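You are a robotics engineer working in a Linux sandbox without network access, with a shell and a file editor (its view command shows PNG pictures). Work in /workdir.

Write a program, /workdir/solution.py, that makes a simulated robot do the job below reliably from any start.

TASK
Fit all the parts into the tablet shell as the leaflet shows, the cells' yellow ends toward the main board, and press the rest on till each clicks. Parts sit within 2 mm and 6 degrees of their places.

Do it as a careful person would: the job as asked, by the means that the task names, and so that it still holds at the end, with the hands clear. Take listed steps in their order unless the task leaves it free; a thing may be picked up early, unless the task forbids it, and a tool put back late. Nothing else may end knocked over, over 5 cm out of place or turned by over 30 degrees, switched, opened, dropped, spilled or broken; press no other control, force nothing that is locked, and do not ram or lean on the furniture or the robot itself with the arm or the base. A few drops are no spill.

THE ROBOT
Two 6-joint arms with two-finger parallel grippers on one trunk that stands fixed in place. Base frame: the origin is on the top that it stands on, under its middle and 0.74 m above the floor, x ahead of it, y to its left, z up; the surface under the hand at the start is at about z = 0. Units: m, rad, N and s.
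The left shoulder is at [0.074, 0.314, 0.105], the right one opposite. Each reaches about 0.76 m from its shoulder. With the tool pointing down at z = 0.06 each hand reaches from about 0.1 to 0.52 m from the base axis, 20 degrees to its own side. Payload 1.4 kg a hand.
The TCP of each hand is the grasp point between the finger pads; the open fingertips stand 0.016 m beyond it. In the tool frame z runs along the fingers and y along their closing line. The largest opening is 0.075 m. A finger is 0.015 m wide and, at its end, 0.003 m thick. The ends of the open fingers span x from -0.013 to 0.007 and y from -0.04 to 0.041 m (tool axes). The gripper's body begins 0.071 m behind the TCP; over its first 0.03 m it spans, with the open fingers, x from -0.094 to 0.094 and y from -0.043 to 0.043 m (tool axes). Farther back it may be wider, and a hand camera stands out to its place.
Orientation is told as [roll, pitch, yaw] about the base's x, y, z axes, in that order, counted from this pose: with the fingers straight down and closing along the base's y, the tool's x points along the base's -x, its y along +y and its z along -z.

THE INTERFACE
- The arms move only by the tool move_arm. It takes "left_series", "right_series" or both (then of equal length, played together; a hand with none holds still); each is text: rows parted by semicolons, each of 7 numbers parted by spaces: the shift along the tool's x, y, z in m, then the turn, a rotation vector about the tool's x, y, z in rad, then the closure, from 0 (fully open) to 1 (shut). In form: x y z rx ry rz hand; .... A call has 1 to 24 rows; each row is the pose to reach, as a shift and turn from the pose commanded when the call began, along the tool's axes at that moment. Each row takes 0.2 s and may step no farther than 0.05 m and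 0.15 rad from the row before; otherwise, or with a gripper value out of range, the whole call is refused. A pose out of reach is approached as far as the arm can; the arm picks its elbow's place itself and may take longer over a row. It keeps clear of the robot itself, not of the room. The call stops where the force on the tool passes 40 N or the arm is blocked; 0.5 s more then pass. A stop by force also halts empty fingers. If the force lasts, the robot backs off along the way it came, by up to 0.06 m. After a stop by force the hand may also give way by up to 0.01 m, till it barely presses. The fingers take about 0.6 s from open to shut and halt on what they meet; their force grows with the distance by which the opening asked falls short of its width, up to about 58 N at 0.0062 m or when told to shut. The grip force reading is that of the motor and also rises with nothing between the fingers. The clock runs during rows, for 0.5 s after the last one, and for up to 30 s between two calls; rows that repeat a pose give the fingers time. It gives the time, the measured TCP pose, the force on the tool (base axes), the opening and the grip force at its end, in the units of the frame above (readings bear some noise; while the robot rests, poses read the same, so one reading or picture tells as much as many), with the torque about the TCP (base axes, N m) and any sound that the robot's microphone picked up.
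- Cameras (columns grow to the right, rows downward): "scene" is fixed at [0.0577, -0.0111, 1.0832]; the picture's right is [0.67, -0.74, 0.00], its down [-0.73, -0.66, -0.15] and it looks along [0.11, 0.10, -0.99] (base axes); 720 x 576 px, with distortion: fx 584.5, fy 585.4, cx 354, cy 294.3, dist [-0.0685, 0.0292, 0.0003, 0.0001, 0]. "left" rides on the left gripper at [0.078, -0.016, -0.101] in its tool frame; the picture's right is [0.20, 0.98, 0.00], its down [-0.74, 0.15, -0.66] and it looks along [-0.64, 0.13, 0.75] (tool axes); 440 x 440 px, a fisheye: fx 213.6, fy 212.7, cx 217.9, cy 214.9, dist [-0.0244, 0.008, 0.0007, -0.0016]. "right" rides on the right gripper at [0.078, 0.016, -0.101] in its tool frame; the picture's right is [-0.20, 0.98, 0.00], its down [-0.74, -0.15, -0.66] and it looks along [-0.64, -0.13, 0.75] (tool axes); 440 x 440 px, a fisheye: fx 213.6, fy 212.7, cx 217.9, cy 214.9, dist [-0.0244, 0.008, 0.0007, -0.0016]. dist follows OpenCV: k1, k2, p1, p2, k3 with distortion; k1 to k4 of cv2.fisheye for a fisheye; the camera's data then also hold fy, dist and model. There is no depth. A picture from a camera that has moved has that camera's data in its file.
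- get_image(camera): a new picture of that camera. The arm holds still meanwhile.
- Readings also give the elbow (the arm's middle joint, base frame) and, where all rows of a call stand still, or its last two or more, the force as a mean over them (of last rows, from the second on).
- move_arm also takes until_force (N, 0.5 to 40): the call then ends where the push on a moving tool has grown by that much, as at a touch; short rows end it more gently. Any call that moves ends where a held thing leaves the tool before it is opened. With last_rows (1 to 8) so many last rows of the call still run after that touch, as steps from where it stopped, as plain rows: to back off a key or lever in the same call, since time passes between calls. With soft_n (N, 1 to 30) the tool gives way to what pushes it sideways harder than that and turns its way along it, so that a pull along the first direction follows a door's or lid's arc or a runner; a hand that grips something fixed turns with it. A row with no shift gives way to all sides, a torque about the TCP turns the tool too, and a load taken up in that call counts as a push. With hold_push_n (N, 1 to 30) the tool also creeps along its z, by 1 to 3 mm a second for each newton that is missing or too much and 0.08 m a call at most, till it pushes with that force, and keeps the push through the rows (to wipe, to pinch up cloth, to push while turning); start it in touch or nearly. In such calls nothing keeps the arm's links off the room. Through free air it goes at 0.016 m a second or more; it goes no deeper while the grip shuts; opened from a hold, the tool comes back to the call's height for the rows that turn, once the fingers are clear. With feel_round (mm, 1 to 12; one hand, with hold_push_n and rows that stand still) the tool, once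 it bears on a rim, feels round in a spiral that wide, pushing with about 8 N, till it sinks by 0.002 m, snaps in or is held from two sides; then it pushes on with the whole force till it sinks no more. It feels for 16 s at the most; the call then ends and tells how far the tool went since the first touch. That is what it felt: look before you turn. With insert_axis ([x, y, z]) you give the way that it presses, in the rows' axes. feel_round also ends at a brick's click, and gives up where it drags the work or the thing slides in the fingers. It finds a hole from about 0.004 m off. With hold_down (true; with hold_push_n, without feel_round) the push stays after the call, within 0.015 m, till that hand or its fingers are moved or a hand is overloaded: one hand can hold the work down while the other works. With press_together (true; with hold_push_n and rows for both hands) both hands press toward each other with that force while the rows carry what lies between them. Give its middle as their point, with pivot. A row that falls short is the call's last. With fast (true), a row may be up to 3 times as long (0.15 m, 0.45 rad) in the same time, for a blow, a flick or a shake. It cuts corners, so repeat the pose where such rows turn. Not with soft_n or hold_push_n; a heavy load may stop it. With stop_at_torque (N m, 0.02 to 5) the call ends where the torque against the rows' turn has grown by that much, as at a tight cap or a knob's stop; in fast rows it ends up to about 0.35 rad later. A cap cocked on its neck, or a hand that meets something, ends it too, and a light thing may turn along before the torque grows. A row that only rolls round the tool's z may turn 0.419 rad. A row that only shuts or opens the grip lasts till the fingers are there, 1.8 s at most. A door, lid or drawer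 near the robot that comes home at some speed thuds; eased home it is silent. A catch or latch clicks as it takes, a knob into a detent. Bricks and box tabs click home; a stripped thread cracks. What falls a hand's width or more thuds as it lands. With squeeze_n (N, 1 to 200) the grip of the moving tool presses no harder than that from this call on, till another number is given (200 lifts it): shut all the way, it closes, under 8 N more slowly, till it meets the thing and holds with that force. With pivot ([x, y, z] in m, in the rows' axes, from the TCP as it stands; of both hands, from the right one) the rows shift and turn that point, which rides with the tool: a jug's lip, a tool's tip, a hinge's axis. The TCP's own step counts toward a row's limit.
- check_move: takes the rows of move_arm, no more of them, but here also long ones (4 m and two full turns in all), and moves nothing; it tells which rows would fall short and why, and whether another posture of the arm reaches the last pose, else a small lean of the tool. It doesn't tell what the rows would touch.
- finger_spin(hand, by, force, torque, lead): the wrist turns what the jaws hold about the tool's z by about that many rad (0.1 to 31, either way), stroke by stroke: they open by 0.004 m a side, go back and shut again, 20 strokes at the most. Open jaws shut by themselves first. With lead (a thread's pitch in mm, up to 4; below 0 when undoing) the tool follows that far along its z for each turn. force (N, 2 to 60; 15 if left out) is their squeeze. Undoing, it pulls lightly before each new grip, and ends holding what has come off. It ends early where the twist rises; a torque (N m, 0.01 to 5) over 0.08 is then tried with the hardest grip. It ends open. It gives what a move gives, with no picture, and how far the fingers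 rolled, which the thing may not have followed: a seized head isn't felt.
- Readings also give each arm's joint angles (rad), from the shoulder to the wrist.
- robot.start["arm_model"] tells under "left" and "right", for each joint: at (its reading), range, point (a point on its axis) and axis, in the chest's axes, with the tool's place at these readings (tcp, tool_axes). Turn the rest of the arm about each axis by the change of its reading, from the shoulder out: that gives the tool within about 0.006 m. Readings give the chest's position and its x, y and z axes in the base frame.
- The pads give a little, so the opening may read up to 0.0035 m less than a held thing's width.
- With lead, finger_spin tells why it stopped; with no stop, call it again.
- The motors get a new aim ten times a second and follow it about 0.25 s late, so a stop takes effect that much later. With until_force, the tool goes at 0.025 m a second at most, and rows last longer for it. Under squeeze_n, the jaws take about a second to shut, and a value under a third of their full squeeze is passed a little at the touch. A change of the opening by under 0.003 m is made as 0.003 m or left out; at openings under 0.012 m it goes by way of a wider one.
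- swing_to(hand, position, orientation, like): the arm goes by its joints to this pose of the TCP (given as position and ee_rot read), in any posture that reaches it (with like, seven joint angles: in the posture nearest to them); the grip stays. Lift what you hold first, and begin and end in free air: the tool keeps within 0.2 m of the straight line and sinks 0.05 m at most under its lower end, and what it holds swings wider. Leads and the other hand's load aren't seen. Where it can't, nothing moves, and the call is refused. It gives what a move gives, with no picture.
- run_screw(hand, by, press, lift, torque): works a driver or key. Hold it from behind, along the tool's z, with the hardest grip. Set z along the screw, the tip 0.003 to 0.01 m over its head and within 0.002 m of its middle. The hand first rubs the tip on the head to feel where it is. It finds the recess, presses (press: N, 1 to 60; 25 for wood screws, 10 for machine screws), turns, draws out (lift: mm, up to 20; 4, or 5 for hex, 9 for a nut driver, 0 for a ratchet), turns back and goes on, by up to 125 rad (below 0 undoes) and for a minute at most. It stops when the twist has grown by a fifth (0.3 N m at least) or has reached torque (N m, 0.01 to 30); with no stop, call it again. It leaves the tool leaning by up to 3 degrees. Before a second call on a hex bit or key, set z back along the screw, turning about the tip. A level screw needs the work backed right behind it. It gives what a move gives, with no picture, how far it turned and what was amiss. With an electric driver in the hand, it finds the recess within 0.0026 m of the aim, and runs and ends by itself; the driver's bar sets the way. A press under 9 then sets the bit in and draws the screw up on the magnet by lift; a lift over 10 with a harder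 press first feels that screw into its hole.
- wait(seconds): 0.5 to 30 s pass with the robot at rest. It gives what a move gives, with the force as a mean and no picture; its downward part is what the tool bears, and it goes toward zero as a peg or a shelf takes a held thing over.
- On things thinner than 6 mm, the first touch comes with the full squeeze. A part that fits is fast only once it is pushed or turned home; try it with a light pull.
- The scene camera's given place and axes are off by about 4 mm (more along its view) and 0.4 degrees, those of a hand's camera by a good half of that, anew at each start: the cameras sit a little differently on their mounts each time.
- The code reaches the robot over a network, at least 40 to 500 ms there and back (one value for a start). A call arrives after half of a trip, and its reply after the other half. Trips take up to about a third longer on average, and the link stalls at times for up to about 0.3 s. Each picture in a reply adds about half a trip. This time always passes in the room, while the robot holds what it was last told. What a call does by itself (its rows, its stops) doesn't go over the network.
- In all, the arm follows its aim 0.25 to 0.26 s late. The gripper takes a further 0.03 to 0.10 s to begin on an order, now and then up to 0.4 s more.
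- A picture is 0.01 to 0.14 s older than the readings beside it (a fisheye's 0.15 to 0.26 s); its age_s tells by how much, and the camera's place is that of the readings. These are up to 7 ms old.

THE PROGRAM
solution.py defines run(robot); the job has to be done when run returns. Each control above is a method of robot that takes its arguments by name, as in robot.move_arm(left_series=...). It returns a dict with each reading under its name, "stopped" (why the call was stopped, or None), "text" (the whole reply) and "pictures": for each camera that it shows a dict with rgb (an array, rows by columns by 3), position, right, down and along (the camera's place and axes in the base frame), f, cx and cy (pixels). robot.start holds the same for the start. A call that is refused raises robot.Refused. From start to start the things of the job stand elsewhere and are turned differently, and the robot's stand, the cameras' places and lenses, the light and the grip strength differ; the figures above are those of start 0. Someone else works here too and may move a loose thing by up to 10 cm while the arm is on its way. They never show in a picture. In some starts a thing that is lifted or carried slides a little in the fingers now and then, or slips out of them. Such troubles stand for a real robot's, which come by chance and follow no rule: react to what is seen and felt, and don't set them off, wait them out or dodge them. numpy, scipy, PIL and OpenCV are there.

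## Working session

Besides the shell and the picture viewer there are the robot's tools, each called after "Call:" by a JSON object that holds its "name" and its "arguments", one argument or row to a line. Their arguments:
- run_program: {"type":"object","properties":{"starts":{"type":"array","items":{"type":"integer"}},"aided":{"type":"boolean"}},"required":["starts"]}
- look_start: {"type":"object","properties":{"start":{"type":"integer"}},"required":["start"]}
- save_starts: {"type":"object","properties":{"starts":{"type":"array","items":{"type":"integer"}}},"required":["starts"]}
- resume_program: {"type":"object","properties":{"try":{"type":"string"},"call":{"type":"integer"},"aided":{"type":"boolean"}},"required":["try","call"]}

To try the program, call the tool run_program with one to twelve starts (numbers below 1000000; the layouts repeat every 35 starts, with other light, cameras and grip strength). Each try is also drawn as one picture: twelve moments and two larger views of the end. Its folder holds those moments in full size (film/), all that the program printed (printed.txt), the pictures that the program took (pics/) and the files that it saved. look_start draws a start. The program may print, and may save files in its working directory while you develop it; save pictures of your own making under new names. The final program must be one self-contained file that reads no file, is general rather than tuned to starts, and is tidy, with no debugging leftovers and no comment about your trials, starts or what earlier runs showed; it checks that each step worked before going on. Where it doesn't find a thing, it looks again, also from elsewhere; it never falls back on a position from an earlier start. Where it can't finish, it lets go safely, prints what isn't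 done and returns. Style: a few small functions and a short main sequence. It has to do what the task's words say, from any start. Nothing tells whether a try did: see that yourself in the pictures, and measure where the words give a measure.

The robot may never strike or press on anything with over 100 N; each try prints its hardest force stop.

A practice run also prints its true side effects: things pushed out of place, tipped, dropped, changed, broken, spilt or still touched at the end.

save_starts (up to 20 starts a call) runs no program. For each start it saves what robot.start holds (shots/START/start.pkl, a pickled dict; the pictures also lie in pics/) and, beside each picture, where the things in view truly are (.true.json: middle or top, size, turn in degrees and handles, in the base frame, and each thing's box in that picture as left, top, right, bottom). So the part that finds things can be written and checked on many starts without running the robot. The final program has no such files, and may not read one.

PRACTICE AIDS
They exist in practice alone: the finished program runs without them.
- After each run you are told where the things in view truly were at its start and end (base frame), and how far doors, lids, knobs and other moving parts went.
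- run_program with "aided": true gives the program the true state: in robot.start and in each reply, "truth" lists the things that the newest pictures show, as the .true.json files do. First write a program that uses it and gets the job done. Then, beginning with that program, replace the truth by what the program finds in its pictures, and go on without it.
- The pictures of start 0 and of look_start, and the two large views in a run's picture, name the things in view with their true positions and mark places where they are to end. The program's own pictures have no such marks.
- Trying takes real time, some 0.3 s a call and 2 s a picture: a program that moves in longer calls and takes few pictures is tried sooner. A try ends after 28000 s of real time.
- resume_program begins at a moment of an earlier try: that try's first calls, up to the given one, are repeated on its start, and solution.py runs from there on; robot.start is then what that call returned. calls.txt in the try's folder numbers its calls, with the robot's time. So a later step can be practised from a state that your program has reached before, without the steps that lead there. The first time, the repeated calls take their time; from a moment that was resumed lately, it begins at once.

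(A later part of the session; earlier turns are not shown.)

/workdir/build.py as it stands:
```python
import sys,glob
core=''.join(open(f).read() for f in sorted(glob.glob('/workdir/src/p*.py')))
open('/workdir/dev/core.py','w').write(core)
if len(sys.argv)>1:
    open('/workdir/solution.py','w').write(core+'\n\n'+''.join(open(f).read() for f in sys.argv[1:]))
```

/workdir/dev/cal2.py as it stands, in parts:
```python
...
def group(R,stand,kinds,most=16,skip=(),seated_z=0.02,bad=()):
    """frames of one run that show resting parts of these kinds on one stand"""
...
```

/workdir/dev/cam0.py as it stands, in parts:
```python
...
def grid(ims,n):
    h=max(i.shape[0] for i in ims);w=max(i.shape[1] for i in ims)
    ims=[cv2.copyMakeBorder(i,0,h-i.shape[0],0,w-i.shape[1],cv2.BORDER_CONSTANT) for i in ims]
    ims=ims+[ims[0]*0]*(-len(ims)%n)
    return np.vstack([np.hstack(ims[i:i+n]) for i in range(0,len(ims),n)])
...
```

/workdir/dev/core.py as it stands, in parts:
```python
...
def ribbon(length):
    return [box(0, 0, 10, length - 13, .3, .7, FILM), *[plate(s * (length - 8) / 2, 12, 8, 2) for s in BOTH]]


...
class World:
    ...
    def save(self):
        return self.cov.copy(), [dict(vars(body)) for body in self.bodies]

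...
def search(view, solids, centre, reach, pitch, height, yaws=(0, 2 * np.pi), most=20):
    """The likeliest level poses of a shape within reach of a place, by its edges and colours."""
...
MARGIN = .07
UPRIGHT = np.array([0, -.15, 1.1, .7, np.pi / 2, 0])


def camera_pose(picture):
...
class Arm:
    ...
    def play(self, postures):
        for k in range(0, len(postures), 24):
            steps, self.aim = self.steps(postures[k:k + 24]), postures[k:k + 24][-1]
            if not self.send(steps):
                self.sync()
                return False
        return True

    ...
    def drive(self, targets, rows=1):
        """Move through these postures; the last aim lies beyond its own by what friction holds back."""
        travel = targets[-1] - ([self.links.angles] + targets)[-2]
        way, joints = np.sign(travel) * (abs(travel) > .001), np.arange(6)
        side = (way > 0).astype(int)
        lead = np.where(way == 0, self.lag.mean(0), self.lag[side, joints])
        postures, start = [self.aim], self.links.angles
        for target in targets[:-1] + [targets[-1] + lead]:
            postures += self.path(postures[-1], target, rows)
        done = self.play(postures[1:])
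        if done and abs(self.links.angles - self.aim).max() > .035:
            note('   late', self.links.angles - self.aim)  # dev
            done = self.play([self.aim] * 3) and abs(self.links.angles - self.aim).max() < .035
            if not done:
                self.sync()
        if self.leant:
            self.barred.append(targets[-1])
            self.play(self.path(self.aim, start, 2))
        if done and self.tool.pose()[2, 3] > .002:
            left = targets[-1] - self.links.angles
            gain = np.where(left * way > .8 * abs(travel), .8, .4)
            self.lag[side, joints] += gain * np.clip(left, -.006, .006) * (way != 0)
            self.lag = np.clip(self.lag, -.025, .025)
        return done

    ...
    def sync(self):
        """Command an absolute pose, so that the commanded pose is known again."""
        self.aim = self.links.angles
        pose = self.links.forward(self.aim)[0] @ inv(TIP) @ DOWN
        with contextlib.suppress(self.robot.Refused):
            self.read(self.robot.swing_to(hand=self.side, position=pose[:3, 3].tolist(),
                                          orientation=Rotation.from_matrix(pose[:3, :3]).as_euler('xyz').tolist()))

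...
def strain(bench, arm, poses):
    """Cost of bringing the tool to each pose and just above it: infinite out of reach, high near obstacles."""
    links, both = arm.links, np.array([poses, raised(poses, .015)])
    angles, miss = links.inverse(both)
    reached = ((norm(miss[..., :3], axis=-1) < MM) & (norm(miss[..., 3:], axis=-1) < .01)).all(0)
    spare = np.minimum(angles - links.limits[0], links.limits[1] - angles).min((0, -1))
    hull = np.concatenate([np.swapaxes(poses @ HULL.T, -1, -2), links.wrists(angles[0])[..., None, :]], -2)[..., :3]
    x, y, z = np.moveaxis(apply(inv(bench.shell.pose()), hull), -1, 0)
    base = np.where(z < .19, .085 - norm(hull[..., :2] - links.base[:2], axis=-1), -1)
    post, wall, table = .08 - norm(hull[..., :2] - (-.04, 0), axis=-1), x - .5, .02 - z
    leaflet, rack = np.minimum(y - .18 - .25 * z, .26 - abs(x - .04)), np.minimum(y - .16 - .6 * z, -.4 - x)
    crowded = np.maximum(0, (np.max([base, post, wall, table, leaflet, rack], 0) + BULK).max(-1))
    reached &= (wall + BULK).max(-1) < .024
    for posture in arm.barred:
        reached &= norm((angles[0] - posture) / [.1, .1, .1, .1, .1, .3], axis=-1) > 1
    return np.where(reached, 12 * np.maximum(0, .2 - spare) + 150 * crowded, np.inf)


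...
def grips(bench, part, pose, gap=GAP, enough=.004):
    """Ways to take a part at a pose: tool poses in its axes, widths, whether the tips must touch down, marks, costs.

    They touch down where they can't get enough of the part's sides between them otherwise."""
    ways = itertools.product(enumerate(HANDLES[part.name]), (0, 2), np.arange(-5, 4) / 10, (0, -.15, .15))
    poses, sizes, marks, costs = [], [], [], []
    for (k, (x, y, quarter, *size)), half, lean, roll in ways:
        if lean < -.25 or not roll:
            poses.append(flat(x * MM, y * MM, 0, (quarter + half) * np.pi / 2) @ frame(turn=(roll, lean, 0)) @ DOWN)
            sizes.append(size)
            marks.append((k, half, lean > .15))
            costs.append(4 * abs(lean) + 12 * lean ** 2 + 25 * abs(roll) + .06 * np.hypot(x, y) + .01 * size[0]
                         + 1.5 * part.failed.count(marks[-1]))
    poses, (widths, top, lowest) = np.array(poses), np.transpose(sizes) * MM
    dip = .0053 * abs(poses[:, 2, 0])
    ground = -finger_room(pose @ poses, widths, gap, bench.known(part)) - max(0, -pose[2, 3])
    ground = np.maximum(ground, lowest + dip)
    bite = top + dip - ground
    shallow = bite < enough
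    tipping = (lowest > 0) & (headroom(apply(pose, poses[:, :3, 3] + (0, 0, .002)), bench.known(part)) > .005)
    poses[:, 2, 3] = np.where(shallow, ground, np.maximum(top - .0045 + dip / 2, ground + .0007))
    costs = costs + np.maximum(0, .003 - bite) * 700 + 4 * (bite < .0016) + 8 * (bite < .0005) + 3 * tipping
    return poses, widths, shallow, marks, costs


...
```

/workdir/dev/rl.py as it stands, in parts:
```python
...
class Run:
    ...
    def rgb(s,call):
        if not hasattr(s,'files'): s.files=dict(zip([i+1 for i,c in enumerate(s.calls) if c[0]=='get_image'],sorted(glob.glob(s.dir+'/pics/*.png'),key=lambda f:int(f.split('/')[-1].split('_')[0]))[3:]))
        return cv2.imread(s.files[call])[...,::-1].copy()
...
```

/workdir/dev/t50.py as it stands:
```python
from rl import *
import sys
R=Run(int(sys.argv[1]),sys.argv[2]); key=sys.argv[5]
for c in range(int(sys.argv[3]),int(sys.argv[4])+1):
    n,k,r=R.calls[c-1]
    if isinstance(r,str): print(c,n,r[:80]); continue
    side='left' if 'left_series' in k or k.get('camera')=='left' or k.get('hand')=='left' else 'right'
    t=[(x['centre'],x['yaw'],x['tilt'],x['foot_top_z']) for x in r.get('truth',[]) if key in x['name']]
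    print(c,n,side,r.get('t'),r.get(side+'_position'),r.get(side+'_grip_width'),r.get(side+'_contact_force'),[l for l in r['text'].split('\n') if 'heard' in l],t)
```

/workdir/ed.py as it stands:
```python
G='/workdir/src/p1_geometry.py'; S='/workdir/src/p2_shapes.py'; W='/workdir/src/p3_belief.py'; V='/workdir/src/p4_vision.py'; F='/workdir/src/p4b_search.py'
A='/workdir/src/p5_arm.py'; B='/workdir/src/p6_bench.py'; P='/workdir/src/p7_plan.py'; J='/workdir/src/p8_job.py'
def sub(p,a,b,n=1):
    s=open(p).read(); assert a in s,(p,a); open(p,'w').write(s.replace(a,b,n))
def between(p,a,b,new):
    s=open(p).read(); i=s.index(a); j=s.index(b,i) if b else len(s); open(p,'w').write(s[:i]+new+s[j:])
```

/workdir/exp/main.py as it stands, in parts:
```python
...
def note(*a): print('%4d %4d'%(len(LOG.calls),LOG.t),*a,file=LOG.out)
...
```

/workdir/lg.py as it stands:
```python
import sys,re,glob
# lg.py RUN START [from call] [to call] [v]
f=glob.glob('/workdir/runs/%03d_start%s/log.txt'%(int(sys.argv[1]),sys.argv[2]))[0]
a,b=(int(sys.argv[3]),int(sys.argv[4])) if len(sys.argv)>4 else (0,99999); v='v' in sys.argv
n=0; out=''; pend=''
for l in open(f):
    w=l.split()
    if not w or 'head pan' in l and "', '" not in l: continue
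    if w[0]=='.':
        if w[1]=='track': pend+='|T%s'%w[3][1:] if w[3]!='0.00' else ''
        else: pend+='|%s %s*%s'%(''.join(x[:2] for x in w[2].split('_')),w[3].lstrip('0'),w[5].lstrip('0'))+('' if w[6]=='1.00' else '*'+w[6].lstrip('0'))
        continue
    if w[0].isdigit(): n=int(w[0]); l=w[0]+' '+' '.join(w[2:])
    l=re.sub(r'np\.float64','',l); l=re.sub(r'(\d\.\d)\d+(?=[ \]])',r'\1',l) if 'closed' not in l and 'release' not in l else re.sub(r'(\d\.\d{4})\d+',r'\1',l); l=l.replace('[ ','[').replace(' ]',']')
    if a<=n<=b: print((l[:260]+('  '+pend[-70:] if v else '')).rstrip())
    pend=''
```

Call:
{"name": "run_program", "arguments": {
  "starts": [274,285,288,290,292,293],
  "aided": true
}}

```text
start 274: the program ran to its end; ended at 1248 s after 873 calls; force stops 0; side effects: none; picture: runs/029_start274/film.png
truly, at the start (base frame, m): battery cell middle [0.462, 0.245, 0.009], turned 96.0 degrees; battery cell middle [0.283, 0.326, 0.006], turned 77.0 degrees; main board middle [0.259, -0.454, 0.013], turned -175.0 degrees; speaker box middle [0.328, 0.216, 0.015], turned -88.0 degrees; speaker box middle [0.33, 0.172, 0.015], turned -88.0 degrees; speaker box middle [0.331, 0.128, 0.015], turned -88.0 degrees; speaker box middle [0.332, 0.084, 0.015], turned -88.0 degrees; large camera middle [0.26, 0.148, 0.015], turned -88.0 degrees; small camera middle [0.262, 0.098, 0.015], turned -88.0 degrees; vibration motor middle [0.259, 0.198, 0.014], turned -88.0 degrees; charging board middle [0.21, -0.312, 0.014], turned 75.0 degrees; long ribbon middle [0.311, -0.458, 0.014], turned -105.0 degrees; long shield can middle [0.262, -0.38, 0.013], turned -105.0 degrees; short shield can middle [0.278, -0.322, 0.013],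 turned -105.0 degrees; copper heat spreader middle [0.318, -0.364, 0.013], turned -105.0 degrees; blue plug middle [0.417, 0.334, 0.004], turned -90.0 degrees
truly, at the end (base frame, m): battery cell middle [0.301, -0.07, 0.02], turned -90.0 degrees; battery cell middle [0.301, -0.15, 0.02], turned -90.0 degrees; main board middle [0.363, -0.11, 0.021], turned -90.0 degrees; short ribbon middle [0.34, -0.15, 0.024], turned -90.0 degrees; short ribbon middle [0.34, -0.07, 0.024], turned -90.0 degrees; speaker box middle [0.363, -0.209, 0.021], turned -90.0 degrees; speaker box middle [0.267, -0.209, 0.021], turned -91.0 degrees; speaker box middle [0.267, -0.011, 0.021], turned -90.0 degrees; speaker box middle [0.363, -0.011, 0.021], turned -90.0 degrees; large camera middle [0.365, -0.04, 0.021], turned -90.0 degrees; small camera middle [0.365, -0.18, 0.02], turned -90.0 degrees; vibration motor middle [0.315, -0.011, 0.02], turned -90.0 degrees; charging board middle [0.248, -0.11, 0.02], turned -90.0 degrees; long ribbon middle [0.302, -0.11, 0.024], turned -90.0 degrees; copper heat spreader middle [0.369, -0.107, 0.024], turned -90.0 degrees

start 285: the program ran to its end; ended at 910 s after 928 calls; force stops 0; side effects: none; picture: runs/029_start285/film.png
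truly, at the start (base frame, m): battery cell middle [0.384, -0.037, 0.005], turned -31.0 degrees; battery cell middle [0.483, -0.129, 0.002], turned -32.0 degrees; main board middle [0.136, -0.611, 0.002], turned 101.0 degrees; short ribbon middle [0.275, -0.703, 0.013], turned -88.0 degrees; short ribbon middle [0.276, -0.747, 0.013], turned -88.0 degrees; speaker box middle [0.26, -0.044, 0.015], turned -107.0 degrees; speaker box middle [0.246, -0.086, 0.015], turned -107.0 degrees; speaker box middle [0.233, -0.128, 0.015], turned -107.0 degrees; speaker box middle [0.22, -0.17, 0.015], turned -107.0 degrees; large camera middle [0.173, -0.086, 0.015], turned -107.0 degrees; small camera middle [0.158, -0.134, 0.015], turned -107.0 degrees; vibration motor middle [0.188, -0.038, 0.014], turned -107.0 degrees; charging board middle [0.273, -0.637, 0.014], turned 92.0 degrees; long ribbon middle [0.411, -0.746, 0.013], turned -88.0 degrees; long shield can middle [0.342, -0.687, 0.013], turned -88.0 degrees; short shield can middle [0.34, -0.627, 0.013], turned -88.0 degrees
truly, at the end (base frame, m): battery cell middle [0.301, -0.37, 0.02], turned -90.0 degrees; battery cell middle [0.301, -0.45, 0.02], turned -90.0 degrees; main board middle [0.363, -0.41, 0.021], turned -90.0 degrees; short ribbon middle [0.274, -0.707, 0.013], turned -90.0 degrees; short ribbon middle [0.275, -0.751, 0.013], turned -90.0 degrees; speaker box middle [0.267, -0.311, 0.021], turned -90.0 degrees; speaker box middle [0.363, -0.311, 0.021], turned -91.0 degrees; large camera middle [0.365, -0.34, 0.021], turned -90.0 degrees; vibration motor middle [0.315, -0.311, 0.02], turned -88.0 degrees; charging board middle [0.248, -0.41, 0.02], turned -91.0 degrees; long ribbon middle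 [0.411, -0.744, 0.006], turned -89.0 degrees; long shield can middle [0.369, -0.386, 0.023], turned -90.0 degrees; short shield can middle [0.369, -0.432, 0.023], turned -90.0 degrees; copper heat spreader middle [0.392, -0.663, 0.013], turned -90.0 degrees
Stopped, as the long ribbon does not stay in its seat. Not fitted: spreader, short ribbon, short ribbon, long ribbon

start 288: the program ran to its end; ended at 907 s after 766 calls; force stops 0; side effects: none; picture: runs/029_start288/film.png
truly, at the start (base frame, m): battery cell middle [0.306, 0.221, 0.006], turned -41.0 degrees; battery cell middle [0.098, 0.093, 0.002], turned -120.0 degrees; main board middle [0.297, -0.656, 0.002], turned 53.0 degrees; short ribbon middle [0.235, -0.47, 0.013], turned -90.0 degrees; short ribbon middle [0.235, -0.514, 0.013], turned -90.0 degrees; speaker box middle [0.319, 0.1, 0.015], turned -93.0 degrees; speaker box middle [0.316, 0.056, 0.015], turned -93.0 degrees; speaker box middle [0.314, 0.012, 0.015], turned -93.0 degrees; speaker box middle [0.311, -0.032, 0.015], turned -93.0 degrees; large camera middle [0.245, 0.038, 0.015], turned -93.0 degrees; small camera middle [0.242, -0.012, 0.015], turned -93.0 degrees; vibration motor middle [0.248, 0.088, 0.014], turned -93.0 degrees; charging board middle [0.235, -0.404, 0.014], turned 90.0 degrees; long ribbon middle [0.37, -0.517, 0.013], turned -90.0 degrees; long shield can middle [0.303, -0.456, 0.013], turned -90.0 degrees; short shield can middle [0.303, -0.396, 0.013], turned -90.0 degrees
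truly, at the end (base frame, m): battery cell middle [0.301, -0.17, 0.02], turned -90.0 degrees; battery cell middle [0.301, -0.25, 0.02], turned -90.0 degrees; main board middle [0.363, -0.21, 0.021], turned -90.0 degrees; short ribbon middle [0.34, -0.17, 0.024], turned -89.0 degrees; short ribbon middle [0.34, -0.25, 0.024], turned -90.0 degrees; speaker box middle [0.363, -0.309, 0.021], turned -90.0 degrees; speaker box middle [0.363, -0.111, 0.021], turned -90.0 degrees; speaker box middle [0.267, -0.309, 0.021], turned -90.0 degrees; speaker box middle [0.267, -0.111, 0.021], turned -90.0 degrees; large camera middle [0.365, -0.14, 0.021], turned -90.0 degrees; small camera middle [0.365, -0.28, 0.02], turned -90.0 degrees; vibration motor middle [0.315, -0.111, 0.02], turned -90.0 degrees; charging board middle [0.248, -0.21, 0.02], turned -90.0 degrees; long ribbon middle [0.302, -0.21, 0.024], turned -90.0 degrees; long shield can middle [0.369, -0.186, 0.023], turned -90.0 degrees; short shield can middle [0.369, -0.232, 0.023], turned -90.0 degrees

start 290: the program ran to its end; ended at 1167 s after 935 calls; force stops 0; side effects: none; picture: runs/029_start290/film.png
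truly, at the start (base frame, m): battery cell middle [0.119, 0.458, 0.002], turned -101.0 degrees; battery cell middle [0.16, 0.031, 0.002], turned -70.0 degrees; main board middle [0.313, -0.304, 0.002], turned 11.0 degrees; short ribbon middle [0.223, -0.17, 0.013], turned -90.0 degrees; short ribbon middle [0.223, -0.214, 0.013], turned -90.0 degrees; speaker box middle [0.339, 0.398, 0.015], turned -91.0 degrees; speaker box middle [0.338, 0.354, 0.015], turned -91.0 degrees; speaker box middle [0.337, 0.31, 0.015], turned -91.0 degrees; speaker box middle [0.336, 0.266, 0.015], turned -91.0 degrees; large camera middle [0.267, 0.334, 0.015], turned -91.0 degrees; small camera middle [0.266, 0.284, 0.015], turned -91.0 degrees; vibration motor middle [0.268, 0.384, 0.014], turned -91.0 degrees; charging board middle [0.223, -0.104, 0.014], turned 90.0 degrees; long ribbon middle [0.358, -0.219, 0.013], turned -90.0 degrees; long shield can middle [0.291, -0.158, 0.013], turned -90.0 degrees; short shield can middle [0.291, -0.098, 0.013], turned -90.0 degrees
truly, at the end (base frame, m): battery cell middle [0.301, 0.05, 0.02], turned -90.0 degrees; battery cell middle [0.301, 0.13, 0.02], turned -90.0 degrees; main board middle [0.363, 0.09, 0.021], turned -90.0 degrees; short ribbon middle [0.341, 0.05, 0.024], turned -90.0 degrees; short ribbon middle [0.34, 0.13, 0.024], turned -91.0 degrees; speaker box middle [0.363, -0.009, 0.021], turned -90.0 degrees; speaker box middle [0.267, -0.009, 0.021], turned -90.0 degrees; speaker box middle [0.363, 0.189, 0.021], turned -90.0 degrees; speaker box middle [0.267, 0.189, 0.021], turned -90.0 degrees; large camera middle [0.365, 0.16, 0.021], turned -90.0 degrees; small camera middle [0.365, 0.02, 0.02], turned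 -89.0 degrees; vibration motor middle [0.315, 0.189, 0.02], turned -89.0 degrees; charging board middle [0.248, 0.09, 0.02], turned -90.0 degrees; long ribbon middle [0.302, 0.09, 0.024], turned -91.0 degrees; long shield can middle [0.369, 0.114, 0.023], turned -89.0 degrees; short shield can middle [0.369, 0.068, 0.023], turned -89.0 degrees

start 292: the program ran to its end; ended at 1070 s after 772 calls; force stops 0; side effects: none; picture: runs/029_start292/film.png
truly, at the start (base frame, m): battery cell middle [0.436, 0.142, 0.002], turned 169.0 degrees; battery cell middle [0.514, 0.385, 0.002], turned 6.0 degrees; main board middle [0.144, -0.168, 0.005], turned 32.0 degrees; speaker box middle [0.322, 0.441, 0.015], turned -95.0 degrees; speaker box middle [0.318, 0.398, 0.015], turned -95.0 degrees; speaker box middle [0.315, 0.354, 0.015], turned -95.0 degrees; speaker box middle [0.311, 0.31, 0.015], turned -95.0 degrees; large camera middle [0.247, 0.382, 0.015], turned -95.0 degrees; small camera middle [0.243, 0.332, 0.015], turned -95.0 degrees; vibration motor middle [0.251, 0.431, 0.014], turned -95.0 degrees; charging board middle [0.204, -0.121, 0.014], turned 87.0 degrees; long ribbon middle [0.332, -0.241, 0.013], turned -93.0 degrees; long shield can middle [0.269, -0.177, 0.013], turned -93.0 degrees; short shield can middle [0.272, -0.117, 0.013], turned -93.0 degrees; copper heat spreader middle [0.32, -0.15, 0.013], turned -93.0 degrees; parts board middle [0.331, 0.374, 0.006], turned -95.0 degrees
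truly, at the end (base frame, m): battery cell middle [0.301, 0.13, 0.02], turned -90.0 degrees; battery cell middle [0.301, 0.05, 0.02], turned -90.0 degrees; main board middle [0.363, 0.09, 0.021], turned -90.0 degrees; short ribbon middle [0.34, 0.13, 0.024], turned -91.0 degrees; short ribbon middle [0.34, 0.05, 0.024], turned -92.0 degrees; speaker box middle [0.363, -0.009, 0.021], turned -90.0 degrees; speaker box middle [0.267, -0.009, 0.021], turned -90.0 degrees; speaker box middle [0.363, 0.189, 0.021], turned -90.0 degrees; speaker box middle [0.267, 0.189, 0.021], turned -90.0 degrees; large camera middle [0.365, 0.16, 0.021], turned -90.0 degrees; vibration motor middle [0.315, 0.189, 0.02], turned -90.0 degrees; charging board middle [0.248, 0.09, 0.02], turned -91.0 degrees; long ribbon middle [0.302, 0.09, 0.024], turned -90.0 degrees; copper heat spreader middle [0.369, 0.093, 0.024], turned -90.0 degrees

start 293: the program ran to its end; ended at 765 s after 749 calls; force stops 0; side effects: none; picture: runs/029_start293/film.png
truly, at the start (base frame, m): battery cell middle [0.156, 0.091, 0.002], turned 172.0 degrees; battery cell middle [0.169, -0.068, 0.002], turned -164.0 degrees; main board middle [0.415, -0.561, 0.01], turned -77.0 degrees; short ribbon middle [0.216, -0.534, 0.013], turned -72.0 degrees; short ribbon middle [0.229, -0.576, 0.013], turned -72.0 degrees; speaker box middle [0.339, 0.115, 0.015], turned -90.0 degrees; speaker box middle [0.339, 0.071, 0.015], turned -90.0 degrees; speaker box middle [0.338, 0.027, 0.015], turned -90.0 degrees; speaker box middle [0.338, -0.017, 0.015], turned -90.0 degrees; large camera middle [0.269, 0.05, 0.015], turned -90.0 degrees; small camera middle [0.268, 0.0, 0.015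], turned -90.0 degrees; vibration motor middle [0.269, 0.1, 0.014], turned -90.0 degrees; charging board middle [0.195, -0.471, 0.014], turned 108.0 degrees; long ribbon middle [0.359, -0.538, 0.014], turned -72.0 degrees; long shield can middle [0.276, -0.5, 0.013], turned -72.0 degrees; short shield can middle [0.258, -0.443, 0.013], turned -72.0 degrees
truly, at the end (base frame, m): battery cell middle [0.301, -0.25, 0.02], turned -90.0 degrees; battery cell middle [0.301, -0.17, 0.02], turned -90.0 degrees; main board middle [0.363, -0.21, 0.021], turned -90.0 degrees; short ribbon middle [0.34, -0.17, 0.024], turned -91.0 degrees; short ribbon middle [0.341, -0.25, 0.024], turned -90.0 degrees; speaker box middle [0.267, -0.309, 0.021], turned -91.0 degrees; speaker box middle [0.267, -0.111, 0.021], turned -91.0 degrees; speaker box middle [0.363, -0.111, 0.021], turned -90.0 degrees; speaker box middle [0.363, -0.309, 0.021], turned -90.0 degrees; large camera middle [0.365, -0.14, 0.021], turned -90.0 degrees; small camera middle [0.365, -0.28, 0.02], turned -90.0 degrees; vibration motor middle [0.315, -0.111, 0.02], turned -88.0 degrees; charging board middle [0.248, -0.21, 0.02], turned -90.0 degrees; long ribbon middle [0.302, -0.21, 0.024], turned -90.0 degrees; copper heat spreader middle [0.369, -0.207, 0.024], turned -90.0 degrees
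```

```bash
cd /workdir
python3 ls.py 29 | cut -c1-1000
```

```text
274 | 69:chbo R6 cd | 138:ce L4 L3 cd+ | 360:sp L1 cdppppsppP+ | 478:sp L4 cd | 615:lori R1 R5 c | 635:lori R15 DRAG | 654:lori R11 R19 DRAG | 673:lori R1 R5 R6 cd | 839:sp R2 cdP+ END873
285 | 7:mabo R2 R2 cdpP+ | 140:ce R2 c !left LOST | 234:laca R1 c !left | 252:laca R1 cdsP+ | 467:sp R1 R1 cdpP+ | 604:lori R9~ | 615:lori R8~ | 624:lori R9~~ | 649:lori R11 c | 672:lori R11~ R12~~~ | 699:lori R14~~ DRAG | 720:lori R10 R17~~ c | 752:lori R28~ | 764:lori R27~~ | 777:lori R14~ c !reach | 810:lori R29~ f | 820:lori R28~~~~ | 845:lori R28~~ DRAG !reach | 868:lori R12~ R27~ DRAG | 893:lori R12~ f R20~ R16~ DRAG END928
288 | 22:mabo R4 R5 c !left LOST f | 383:sp R2 cdspP+ | 720:sp R2 cdP+ END766
290 | 12:mabo R5 f | 20:mabo R5 R6 b f | 32:mabo R5 R5 cd~ppppppppspppppP+ | 479:sp L2 cdspP+ | 595:shca L2 c~d bpP+ | 646:lori R2 cdpppps | 806:shri R4 c~~~d | 876:sp R4 cdpP+ END935
292 |  !lean f f f | 411:sp L2 cdspP+ | 685:sp R4 cd | 714:sp L3 !left c | 733:sp L3 cdP+ END772
293 | 361:sp R3 f f f c~dpP+ | 520:lori R1 R5 cdss | 713:sp R2 cdP+ END749
```

```bash
cd /workdir && python3 lg.py 29 285 604 700 | cut -c1-190 | head -42; cd dev; python3 - <<'E'
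from rl import *
R=Run(29,285); last=None
for c in range(600,928):
    r=R.calls[c-1][2]
    t=[(t['centre'],t['yaw'],t['tilt']) for t in (r.get('truth',[]) if isinstance(r,dict) else []) if t['name']=='long ribbon']
    if t and t!=last: print(c,t); last=t
E
```

```text
604 DONE short can [0.1 -0.0 0.0 0.0 0.1 -1.1]
604 PART long ribbon 0
604 plan 9.0 right lean -0.3 (0, 0, np.False_) False [0. -13.3 22.9]
611 miss [-0.1 1.4 4.0 20.4 1.9 22.3] 0.26
612 late [0. -0.0 0.0 -0.0 0.0 0.]
615 lies [337.2 110.1 -10.4 6.7 -3.8 26.9]
615 PART long ribbon 1
615 plan 8.8 right lean -0.4 (1, 0, np.False_) False [0. -13.3 22.9]
621 late [-0. -0.0 0.0 -0.0 -0.0 -0.0]
624 lies [340. 111.2 -10.2 1.7 -4.7 -15.6]
624 PART long ribbon 2
624 plan 9.8 right lean -0.4 (3, 0, np.False_) False [0. -13.3 22.9]
631 miss [-2.5 2.3 2.6 3.8 -7.3 -4.6] 0.60
633 miss [-0.9 -0.2 1.0 9.5 -2.8 -7.4] 0.59
635 miss [2.7 1.6 4.6 -11.4 -2.4 3.8] 0.63
637 miss [-2.0 -1.8 -5.6 13.3 -1.6 3.] 0.73
639 miss [4.3 0.3 2.7 2.6 10.9 6.0] 0.74
641 miss [1.1 0.3 2.9 5.7 -0.9 5.6] 0.26
643 miss [0.8 -1.8 3. 10.3 3.5 -6.3] 0.66
644 late [0. 0.0 -0.0 0.0 0.0 0.]
647 late [0. -0.0 0.1 -0.0 0.0 0.0]
649 lies [335.1 108.6 -9.1 -18.5 30.4 26.4]
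649 PART long ribbon 3
649 plan 11.5 right lean -0.4 (3, 0, np.False_) False [0. -13.3 22.9]
656 miss [1.9 -0.3 5.1 -1.9 -2.4 -2.8] 0.61
658 miss [0.9 0.7 1.2 -8.3 3.0 7.4] 0.69
660 miss [2.6 1.1 0.5 0.2 8.3 -3.7] 0.75
662 miss [-1.5 0.8 -1.9 -8.6 -7.7 -1.5] 0.65
664 miss [2.5 0.7 2.3 -5.5 -1.9 7.3] 0.72
666 miss [2.7 1.0 3.2 -16.2 -1.2 5.2] 0.67
668 miss [1.0 2.0 1.4 -7.5 3.3 1.7] 0.66
669 closed 0.0 [-1.09 0.48 0.05 1.57 -2.58 -5.3] plan z -1.2 [-0.4 -0.4 -0.9]
672 lies [334.6 108.5 -9.1 -18.3 31.7 1.8]
672 PART long ribbon 4
672 plan 11.8 right lean -0.3 (1, 0, np.False_) True [0. -13.3 22.9]
675 late [-0. -0.0 0.0 -0.0 -0.0 -0.]
678 shifted [-8.5 -4.9 -1.9 -28.1 37.0 16.2]
678 plan 12.2 right lean -0.3 (1, 0, np.False_) True [0. -13.3 22.9]
681 late [-0.0 -0.0 0.0 -0.0 -0. 0.0]
687 miss [-1.1 0.0 -4.9 17.0 12.5 -6.3] 0.74
689 miss [-2.3 0.9 -0.0 -2.5 -2. 3.3] 0.79
691 miss [1.6 1.5 2.3 -0.2 8.3 -7.9] 0.54
600 [([0.411, -0.746, 0.013], -88.0, 0)]
647 [([0.411, -0.745, 0.013], -90.0, 0)]
669 [([0.412, -0.736, 0.006], -88.0, 0)]
747 [([0.412, -0.737, 0.006], -88.0, 0)]
748 [([0.412, -0.736, 0.008], -87.0, 3)]
749 [([0.412, -0.736, 0.006], -87.0, 0)]
803 [([0.413, -0.736, 0.006], -87.0, 0)]
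805 [([0.413, -0.74, 0.006], -88.0, 0)]
806 [([0.414, -0.74, 0.006], -88.0, 0)]
836 [([0.411, -0.744, 0.006], -89.0, 0)]
```

```bash
cd /workdir/dev; rm -f ../v/a.png; grep late ../runs/029_start285/log.txt | sed -n 1,5p; python3 - <<'E'
from rl import *
R=Run(29,285)
print(R.calls[0][2].keys()) if 0 else 0
for c in range(606,648):
    n,k,r=R.calls[c-1]
    if n in('move_arm','swing_to') and 'right_position' in r: print(c,n[:2],r['right_position'],r['right_joint angles'],r['right_contact_force'])
import glob
fs=sorted(glob.glob(R.dir+'/film/*.png')); print(len(fs),cv2.imread(fs[0]).shape)
save('a',grid([cv2.resize(cv2.imread(fs[9])[...,::-1],None,None,.8,.8),R.rgb(631)],2))
E
```

```text
 536  543    late [ 0.   -0.03  0.04 -0.02  0.    0.  ]
 612  617    late [ 0.   -0.03  0.06 -0.03  0.01  0.  ]
 621  625    late [-0.   -0.04  0.06 -0.03 -0.01 -0.01]
 644  643    late [ 0.    0.01 -0.04  0.02  0.01  0.  ]
 647  645    late [ 0.   -0.04  0.1  -0.06  0.01  0.01]
607 mo [0.4069, -0.7507, 0.0738] [-0.925, 1.126, 0.0, 0.326, 1.276, 1.328, -0.941] [-0.2, -0.3, 0.3]
609 mo [0.4065, -0.7494, 0.0703] [-0.925, 1.147, 0.0, 0.293, 1.297, 1.325, -0.941] [-0.1, 0.3, 0.3]
610 mo [0.4049, -0.7525, 0.0366] [-0.93, 1.094, 0.0, 0.532, 1.136, 1.319, -0.953] [3.0, -4.2, 1.2]
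612 mo [0.402, -0.7524, 0.0372] [-0.937, 1.134, 0.0, 0.443, 1.21, 1.306, -0.99] [-2.1, 3.2, 0.1]
613 mo [0.4024, -0.7533, 0.0392] [-0.939, 1.136, 0.0, 0.436, 1.21, 1.306, -0.988] [-0.6, 1.3, -1.0]
614 sw [0.4016, -0.7521, 0.0331] [-0.937, 1.141, 0.0, 0.447, 1.206, 1.306, -0.988] [1.8, -2.0, -0.4]
615 mo [0.4038, -0.7534, 0.0601] [-0.937, 1.141, 0.0, 0.347, 1.265, 1.306, -0.981] [-1.4, 1.5, -0.1]
618 mo [0.37, -0.7514, 0.0675] [-1.091, 1.14, 0.0, 0.347, 1.456, 0.915, -1.538] [-1.0, 1.7, 0.3]
620 mo [0.3705, -0.7506, 0.0643] [-1.091, 1.122, 0.0, 0.396, 1.429, 0.911, -1.538] [-0.4, -1.0, 0.0]
621 mo [0.3838, -0.7572, 0.0367] [-1.031, 1.178, 0.0, 0.37, 1.281, 1.096, -1.012] [-0.7, -0.4, 0.8]
622 mo [0.3839, -0.7572, 0.0367] [-1.031, 1.178, 0.0, 0.37, 1.281, 1.094, -1.012] [-0.4, -0.2, 1.1]
623 sw [0.3819, -0.7564, 0.031] [-1.033, 1.187, 0.0, 0.375, 1.283, 1.094, -1.014] [-1.2, 2.6, 0.0]
624 mo [0.3809, -0.7546, 0.055] [-1.028, 1.18, 0.0, 0.293, 1.346, 1.117, -0.984] [-0.4, 0.7, -0.3]
627 mo [0.3546, -0.755, 0.0746] [-1.072, 1.131, 0.0, 0.302, 1.419, 1.103, -1.045] [0.5, 0.1, -0.5]
629 mo [0.3527, -0.7523, 0.0727] [-1.073, 1.133, 0.0, 0.302, 1.433, 1.103, -1.047] [1.8, 0.7, -0.8]
630 mo [0.3522, -0.7529, 0.044] [-1.072, 1.0, 0.0, 0.681, 1.185, 1.107, -1.077] [0.2, -0.4, 0.1]
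632 mo [0.3492, -0.7557, 0.0444] [-1.077, 1.018, 0.0, 0.644, 1.211, 1.115, -1.084] [-2.2, 2.9, -1.3]
634 mo [0.3469, -0.7541, 0.0285] [-1.082, 1.031, 0.0, 0.675, 1.189, 1.107, -1.086] [0.3, -0.9, 2.0]
636 mo [0.3483, -0.7572, 0.0424] [-1.079, 1.028, 0.0, 0.632, 1.213, 1.115, -1.079] [1.5, -3.1, 1.0]
638 mo [0.3493, -0.7548, 0.0314] [-1.075, 1.047, 0.0, 0.634, 1.215, 1.115, -1.084] [-2.3, 5.3, -0.7]
640 mo [0.3506, -0.7557, 0.0316] [-1.077, 1.07, 0.0, 0.592, 1.237, 1.108, -1.086] [0.4, -0.2, 0.7]
642 mo [0.3491, -0.7583, 0.0314] [-1.08, 1.103, 0.0, 0.527, 1.276, 1.108, -1.096] [-1.1, 3.9, -0.2]
644 mo [0.3488, -0.7568, 0.0323] [-1.082, 1.14, 0.0, 0.45, 1.332, 1.1, -1.096] [0.9, -3.1, -0.2]
645 mo [0.3487, -0.7565, 0.0318] [-1.082, 1.14, 0.0, 0.45, 1.332, 1.1, -1.094] [0.3, -0.1, 0.7]
646 sw [0.3494, -0.7562, 0.0313] [-1.08, 1.14, 0.0, 0.454, 1.33, 1.1, -1.094] [0.4, -0.2, 0.3]
647 mo [0.3466, -0.7512, 0.0542] [-1.096, 1.115, 0.0, 0.415, 1.415, 1.035, -1.258] [2.1, -0.7, 1.2]
12 (400, 640, 3)
```

View /workdir/v/a.png

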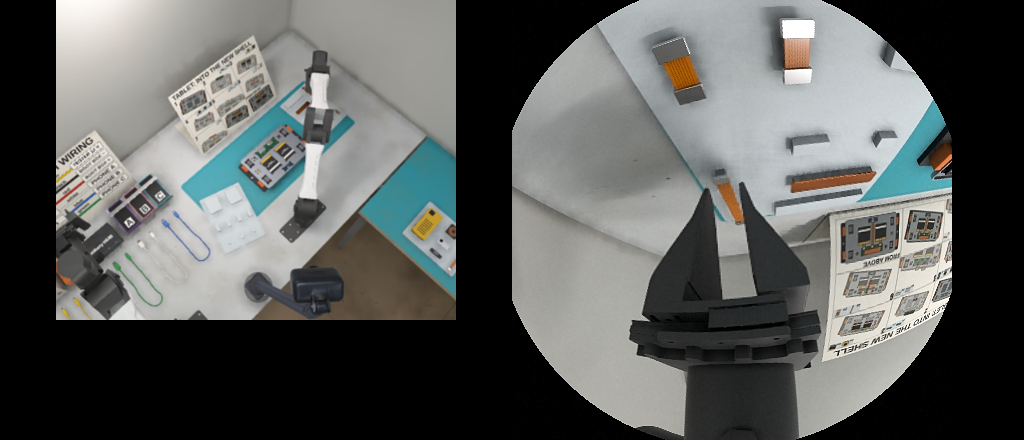

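```bash
cd /workdir && python3 - <<'E'
from ed import *
sub(A,"UPRIGHT = np.array([0, -.15, 1.1, .7, np.pi / 2, 0])\n","UPRIGHT = np.array([0, -.15, 1.1, .7, np.pi / 2, 0])\nSTRETCH = np.array([0, -.5, 1, -.5, 0, 0])\n")
between(A,"        done = self.play(postures[1:])\n","        if self.leant:",'''        done, slip = self.play(postures[1:]), 0
        if done and self.links.angles[2] < .9:
            # Nearly straight, the elbow takes its own place: the aim is then where it went.
            slip = STRETCH * np.clip(self.links.angles[2] - targets[-1][2], -.15, .15)
            self.aim = self.aim + slip
        if done and abs(self.links.angles - self.aim).max() > .035:
            note('   late', self.links.angles - self.aim)  # dev
            done = self.play([self.aim] * 3) and abs(self.links.angles - self.aim).max() < .035
            if not done:
                self.sync()
''')
sub(A,"left = targets[-1] - self.links.angles","left = targets[-1] + slip - self.links.angles")
sub(P,"12 * np.maximum(0, .2 - spare) + 150 * crowded","12 * np.maximum(0, .2 - spare) + 8 * np.maximum(0, .65 - angles[0, ..., 2]) + 150 * crowded")
sub(P,"np.arange(-5, 4) / 10","np.arange(-6, 4) / 10")
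E
python3 build.py exp/main.py; cd dev; python3 t26.py "[5]" | cut -c1-250; cd ..; python3 lg.py 29 290 52 150 | grep -v miss | cut -c1-110 | head -24; python3 lg.py 29 290 660 720 | grep -v miss | cut -c1-110 | head -16;  python3 lg.py 29 293 540 600 | grep -v miss | cut -c1-110 | head -12
```

```text
5 2s mabo:R3h0s chbo:R4s ce:R2 ce:R3/0.1 mo:R2 laca:R2 smca:R2 sp:R2 sp:R2 sp:R2 sp:R2 loca:R4/0.2 shca:R2 lori:R9/0.4 shri:R2 shri:R4/0.2 sp:R4/0.1
52 closed 0.011 [-0.3 -2.33 -1.61 -5.38 -4.23 -3.37] plan z 1.4 [-0.5 1.4 4.4]
53 clasp [-0.0 0.5 1.0 5.9 4.1 0.1]
58 in hand [-0.05 0.54 1.01 10.32 2.47 -0.41] release 0.0033 0.88
66 drop [0.5 0.4 3.2 0.3 -0.9 -0.6]
68 late [0. -0.0 0.0 -0.0 -0. -0.]
71 lies [-0.3 -0.0 1.6 -1.9 -3.2 58.8]
75 laid [-0.2 -0.1 1.7 -1.9 -0.9 61.1]
85 press (0, 0) 13 [0.7 1.6 9.3] []
86 press (0, 0) 22 [-2.2 -3.4 17.] []
87 press (0, 0) 30 [-4.5 -4.6 25.2] []
88 press (0, 0) 30 [-4.4 -6.3 28.1] []
97 laid [-0.3 -0.0 1.6 3.7 -0.4 59.3]
101 press (-44, 4) 13 [0.5 0.8 8.7] []
102 press (-44, 4) 22 [-4.3 -4.4 15.4] []
103 press (-44, 4) 30 [-6.5 -6.8 24.3] []
104 press (-44, 4) 30 [-9.4 -11. 25.6] []
110 centre [-0.2 0.0 0.] right (1, 0, np.False_) False
122 squeezed 0.0 [0.9 -0.2 0.9 0.6 3.2 3.5]
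126 centred [-0.1 -0.3 1.3 -3.0 13.3 -6.8] 0.8914950419527078
130 laid [-0.2 -0.1 1.2 -2.8 5.6 -16.0]
136 press (44, 4) 13 [1.8 0.5 9.3] []
137 press (44, 4) 22 [-0.9 -2.3 16.2] []
138 press (44, 4) 30 [-2.5 -3.7 25.5] []
139 press (44, 4) 30 [-2.4 -4.7 29.5] []
663 closed 0.0091 [0.35 -0.48 -2.94 -5.42 -4.22 2.21] plan z -3.5 [1.6 -0.8 0.7]
664 clasp [-0.0 0.4 3.3 8.2 5.7 -1.4]
667 shifted [-0.8 0.5 4.0 -81.6 118.6 -16.8]
667 in hand [-0.87 1. 7.41 -73.4 124.46 -17.57] release 0.0116 0.61
673 drop [-0.3 0.2 10.7 -0.3 -7.7 3.]
676 lies [0.9 -0.5 1.8 30.2 -0.7 26.5]
680 laid [1.1 -0.1 2.0 30.8 0.4 24.1]
688 press (0, 0) 13 [0.3 1.1 8.9] []
689 press (0, 0) 22 [-0.5 -2.2 16.8] []
690 press (0, 0) 30 [-0.2 -3.9 24.9] []
691 press (0, 0) 30 [-1.7 -5.6 28.4] []
696 centre [0.9 -0.5 0.] right (3, 0, np.False_) False
708 squeezed 0.0 [-0.4 0.3 0.2 -1.7 -0.1 -2.1]
712 centred [-0.1 1.9 3.8 -24.1 28.4 -7.2] 0.7727272727272727
712 PART long ribbon 1
712 plan 2.2 left lean 0.0 (0, 0, np.False_) False [0. -13.3 22.9]
541 closed 0.0111 [2.92 3.01 -9.74 0.65 -10.05 6.96] plan z -0.6 [0.8 0.3 5.1]
542 clasp [0.0 -1.6 9.3 3.7 -12.2 -1.2]
546 shifted [-0.7 -0.5 -5.4 113.4 -8.4 28.6]
546 in hand [-0.63 -2.19 3.95 117.03 -20.79 28.13] release 0.0033 0.27
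552 drop [-0.2 -0.3 2.5 -5.8 0.8 1.4]
555 shifted [-0.7 -4.7 -0.9 1.4 1.4 2.6]
555 lies [-0.9 -5.0 0.0 1.4 1.4 4.0]
556 centre [-0.9 -5.0 0.] right (3, 0, np.False_) False
568 squeezed 0.0 [0.9 0.2 0.3 0.5 -0.1 -6.4]
572 centred [-1. -5.3 0.8 -11.0 11.5 4.2] 0.8372093023255814
573 centre [-1. -5.3 0.] right (3, 0, np.False_) False
585 squeezed 0.0 [1.7 0.2 1.8 0.4 2.3 -1.6]
```

```bash
cd /workdir && python3 lg.py 29 290 655 667 | cut -c1-110;  cd dev; python3 t50.py 29 290 659 677 "long ribbon" | cut -c1-150 | head -20; cat > t86.py <<'E'
import glob,re,sys,numpy as np,collections
vec=lambda l:np.array([float(x) for x in re.search(r'\[(.*?)\]',l).group(1).split()])
A=collections.defaultdict(list)
for f in sorted(glob.glob('/workdir/runs/%03d_start*/log.txt'%int(sys.argv[1]))):
    for l in open(f):
        w=l.split()
        if len(w)<3 or not w[0].isdigit(): continue
        if w[2]=='plan': sh='True [' in l
        if w[2]=='miss': m=vec(l)
        if w[2]=='closed': c=vec(l)
        if w[2]=='clasp': A[sh].append([m[2],*c[:3],*vec(l)[:3]])
for k in A: print(k,len(A[k]),np.mean(A[k],0).round(2),np.std(A[k],0).round(2))
E
python3 t86.py 29; python3 t86.py 28
```

```text
656 miss [-3.2 -0.2 0.8 1.1 39.4 -2.8] 0.67
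658 miss [-0.7 -1.9 -1.9 -3.8 -9.7 8.5] 0.66
660 miss [-0.6 -0.3 0.3 2.1 8.2 2.2] 0.72
662 miss [-0.0 -0.0 0.9 2.9 6.1 -2.5] 0.55
663 closed 0.0091 [0.35 -0.48 -2.94 -5.42 -4.22 2.21] plan z -3.5 [1.6 -0.8 0.7]
664 clasp [-0.0 0.4 3.3 8.2 5.7 -1.4]
667 shifted [-0.8 0.5 4.0 -81.6 118.6 -16.8]
667 in hand [-0.87 1. 7.41 -73.4 124.46 -17.57] release 0.0116 0.61
659 move_arm right 813.1 [0.3523, -0.2135, 0.0395] 0.018 [-0.8, -1.7, 0.7] [] [([0.358, -0.219, 0.013], -90.0, 0, [0.012, 0.014])]
660 get_image right None None None None [] [([0.358, -0.219, 0.013], -90.0, 0, [0.012, 0.014])]
661 move_arm right 814.9 [0.3522, -0.2133, 0.0276] 0.018 [0.0, -0.6, 1.3] [] [([0.358, -0.219, 0.013], -90.0, 0, [0.012, 0.014])]
662 get_image right None None None None [] [([0.358, -0.219, 0.013], -90.0, 0, [0.012, 0.014])]
663 move_arm right 817.2 [0.3516, -0.2131, 0.0252] 0.0091 [1.6, -0.8, 0.7] [] [([0.358, -0.219, 0.013], -90.0, 0, [0.012, 0.014])]
664 get_image right None None None None [] [([0.358, -0.219, 0.013], -90.0, 0, [0.012, 0.014])]
665 move_arm right 819.3 [0.3537, -0.2134, 0.059] 0.0091 [-0.2, -0.1, -0.7] [] [([0.36, -0.219, 0.047], -90.0, 0, [0.045, 0.048])]
666 move_arm right 822.8 [0.2868, 0.1003, 0.0703] 0.0091 [2.0, 1.7, 0.3] [] [([0.302, 0.085, 0.054], -90.0, 0, [0.053, 0.055])]
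667 get_image right None None None None [] [([0.302, 0.085, 0.054], -90.0, 0, [0.053, 0.055])]
668 move_arm right 825.1 [0.2867, 0.1066, 0.0504] 0.0091 [-2.4, -3.5, -1.1] [] [([0.304, 0.091, 0.037], -89.0, 7, [0.032, 0.041])]
669 get_image right None None None None [] [([0.304, 0.091, 0.037], -89.0, 7, [0.032, 0.041])]
670 move_arm right 827.1 [0.2889, 0.1059, 0.0485] 0.0091 [0.9, 1.8, 0.7] [] [([0.306, 0.089, 0.035], -90.0, 9, [0.03, 0.04])]
671 get_image right None None None None [] [([0.306, 0.089, 0.035], -90.0, 9, [0.03, 0.04])]
672 move_arm right 829.2 [0.2878, 0.1054, 0.043] 0.0091 [0.1, -0.1, -0.2] [] [([0.305, 0.089, 0.03], -89.0, 9, [0.025, 0.035])]
673 get_image right None None None None [] [([0.305, 0.089, 0.03], -89.0, 9, [0.025, 0.035])]
674 move_arm right 831.5 [0.2879, 0.1053, 0.0426] 0.0221 [-0.7, -2.4, -0.9] [] [([0.306, 0.089, 0.024], -89.0, 0, [0.023, 0.025])]
675 move_arm right 832.6 [0.2891, 0.1058, 0.0631] 0.0221 [0.2, 0.6, -0.4] [] [([0.306, 0.089, 0.024], -89.0, 0, [0.023, 0.025])]
676 get_image right None None None None [] [([0.306, 0.089, 0.024], -89.0, 0, [0.023, 0.025])]
677 check_move right None None None None [] [([0.306, 0.089, 0.024], -89.0, 0, [0.023, 0.025])]
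True 19 [-0.22  0.18 -0.38 -2.38  0.33  0.17  2.29] [0.95 1.66 1.59 2.79 1.11 0.97 2.84]
False 89 [ 0.    0.01 -0.21 -0.49 -0.02  0.13  0.55] [0.69 0.88 0.89 1.49 0.56 0.6  1.49]
True 13 [ 0.04 -0.28  0.06  1.92  0.03 -0.27  1.25] [0.49 0.59 0.41 0.52 0.92 1.05 1.91]
False 84 [ 0.02 -0.02  0.05 -0.03 -0.11  0.29  0.56] [0.64 0.62 0.74 0.66 0.72 0.72 1.01]
```

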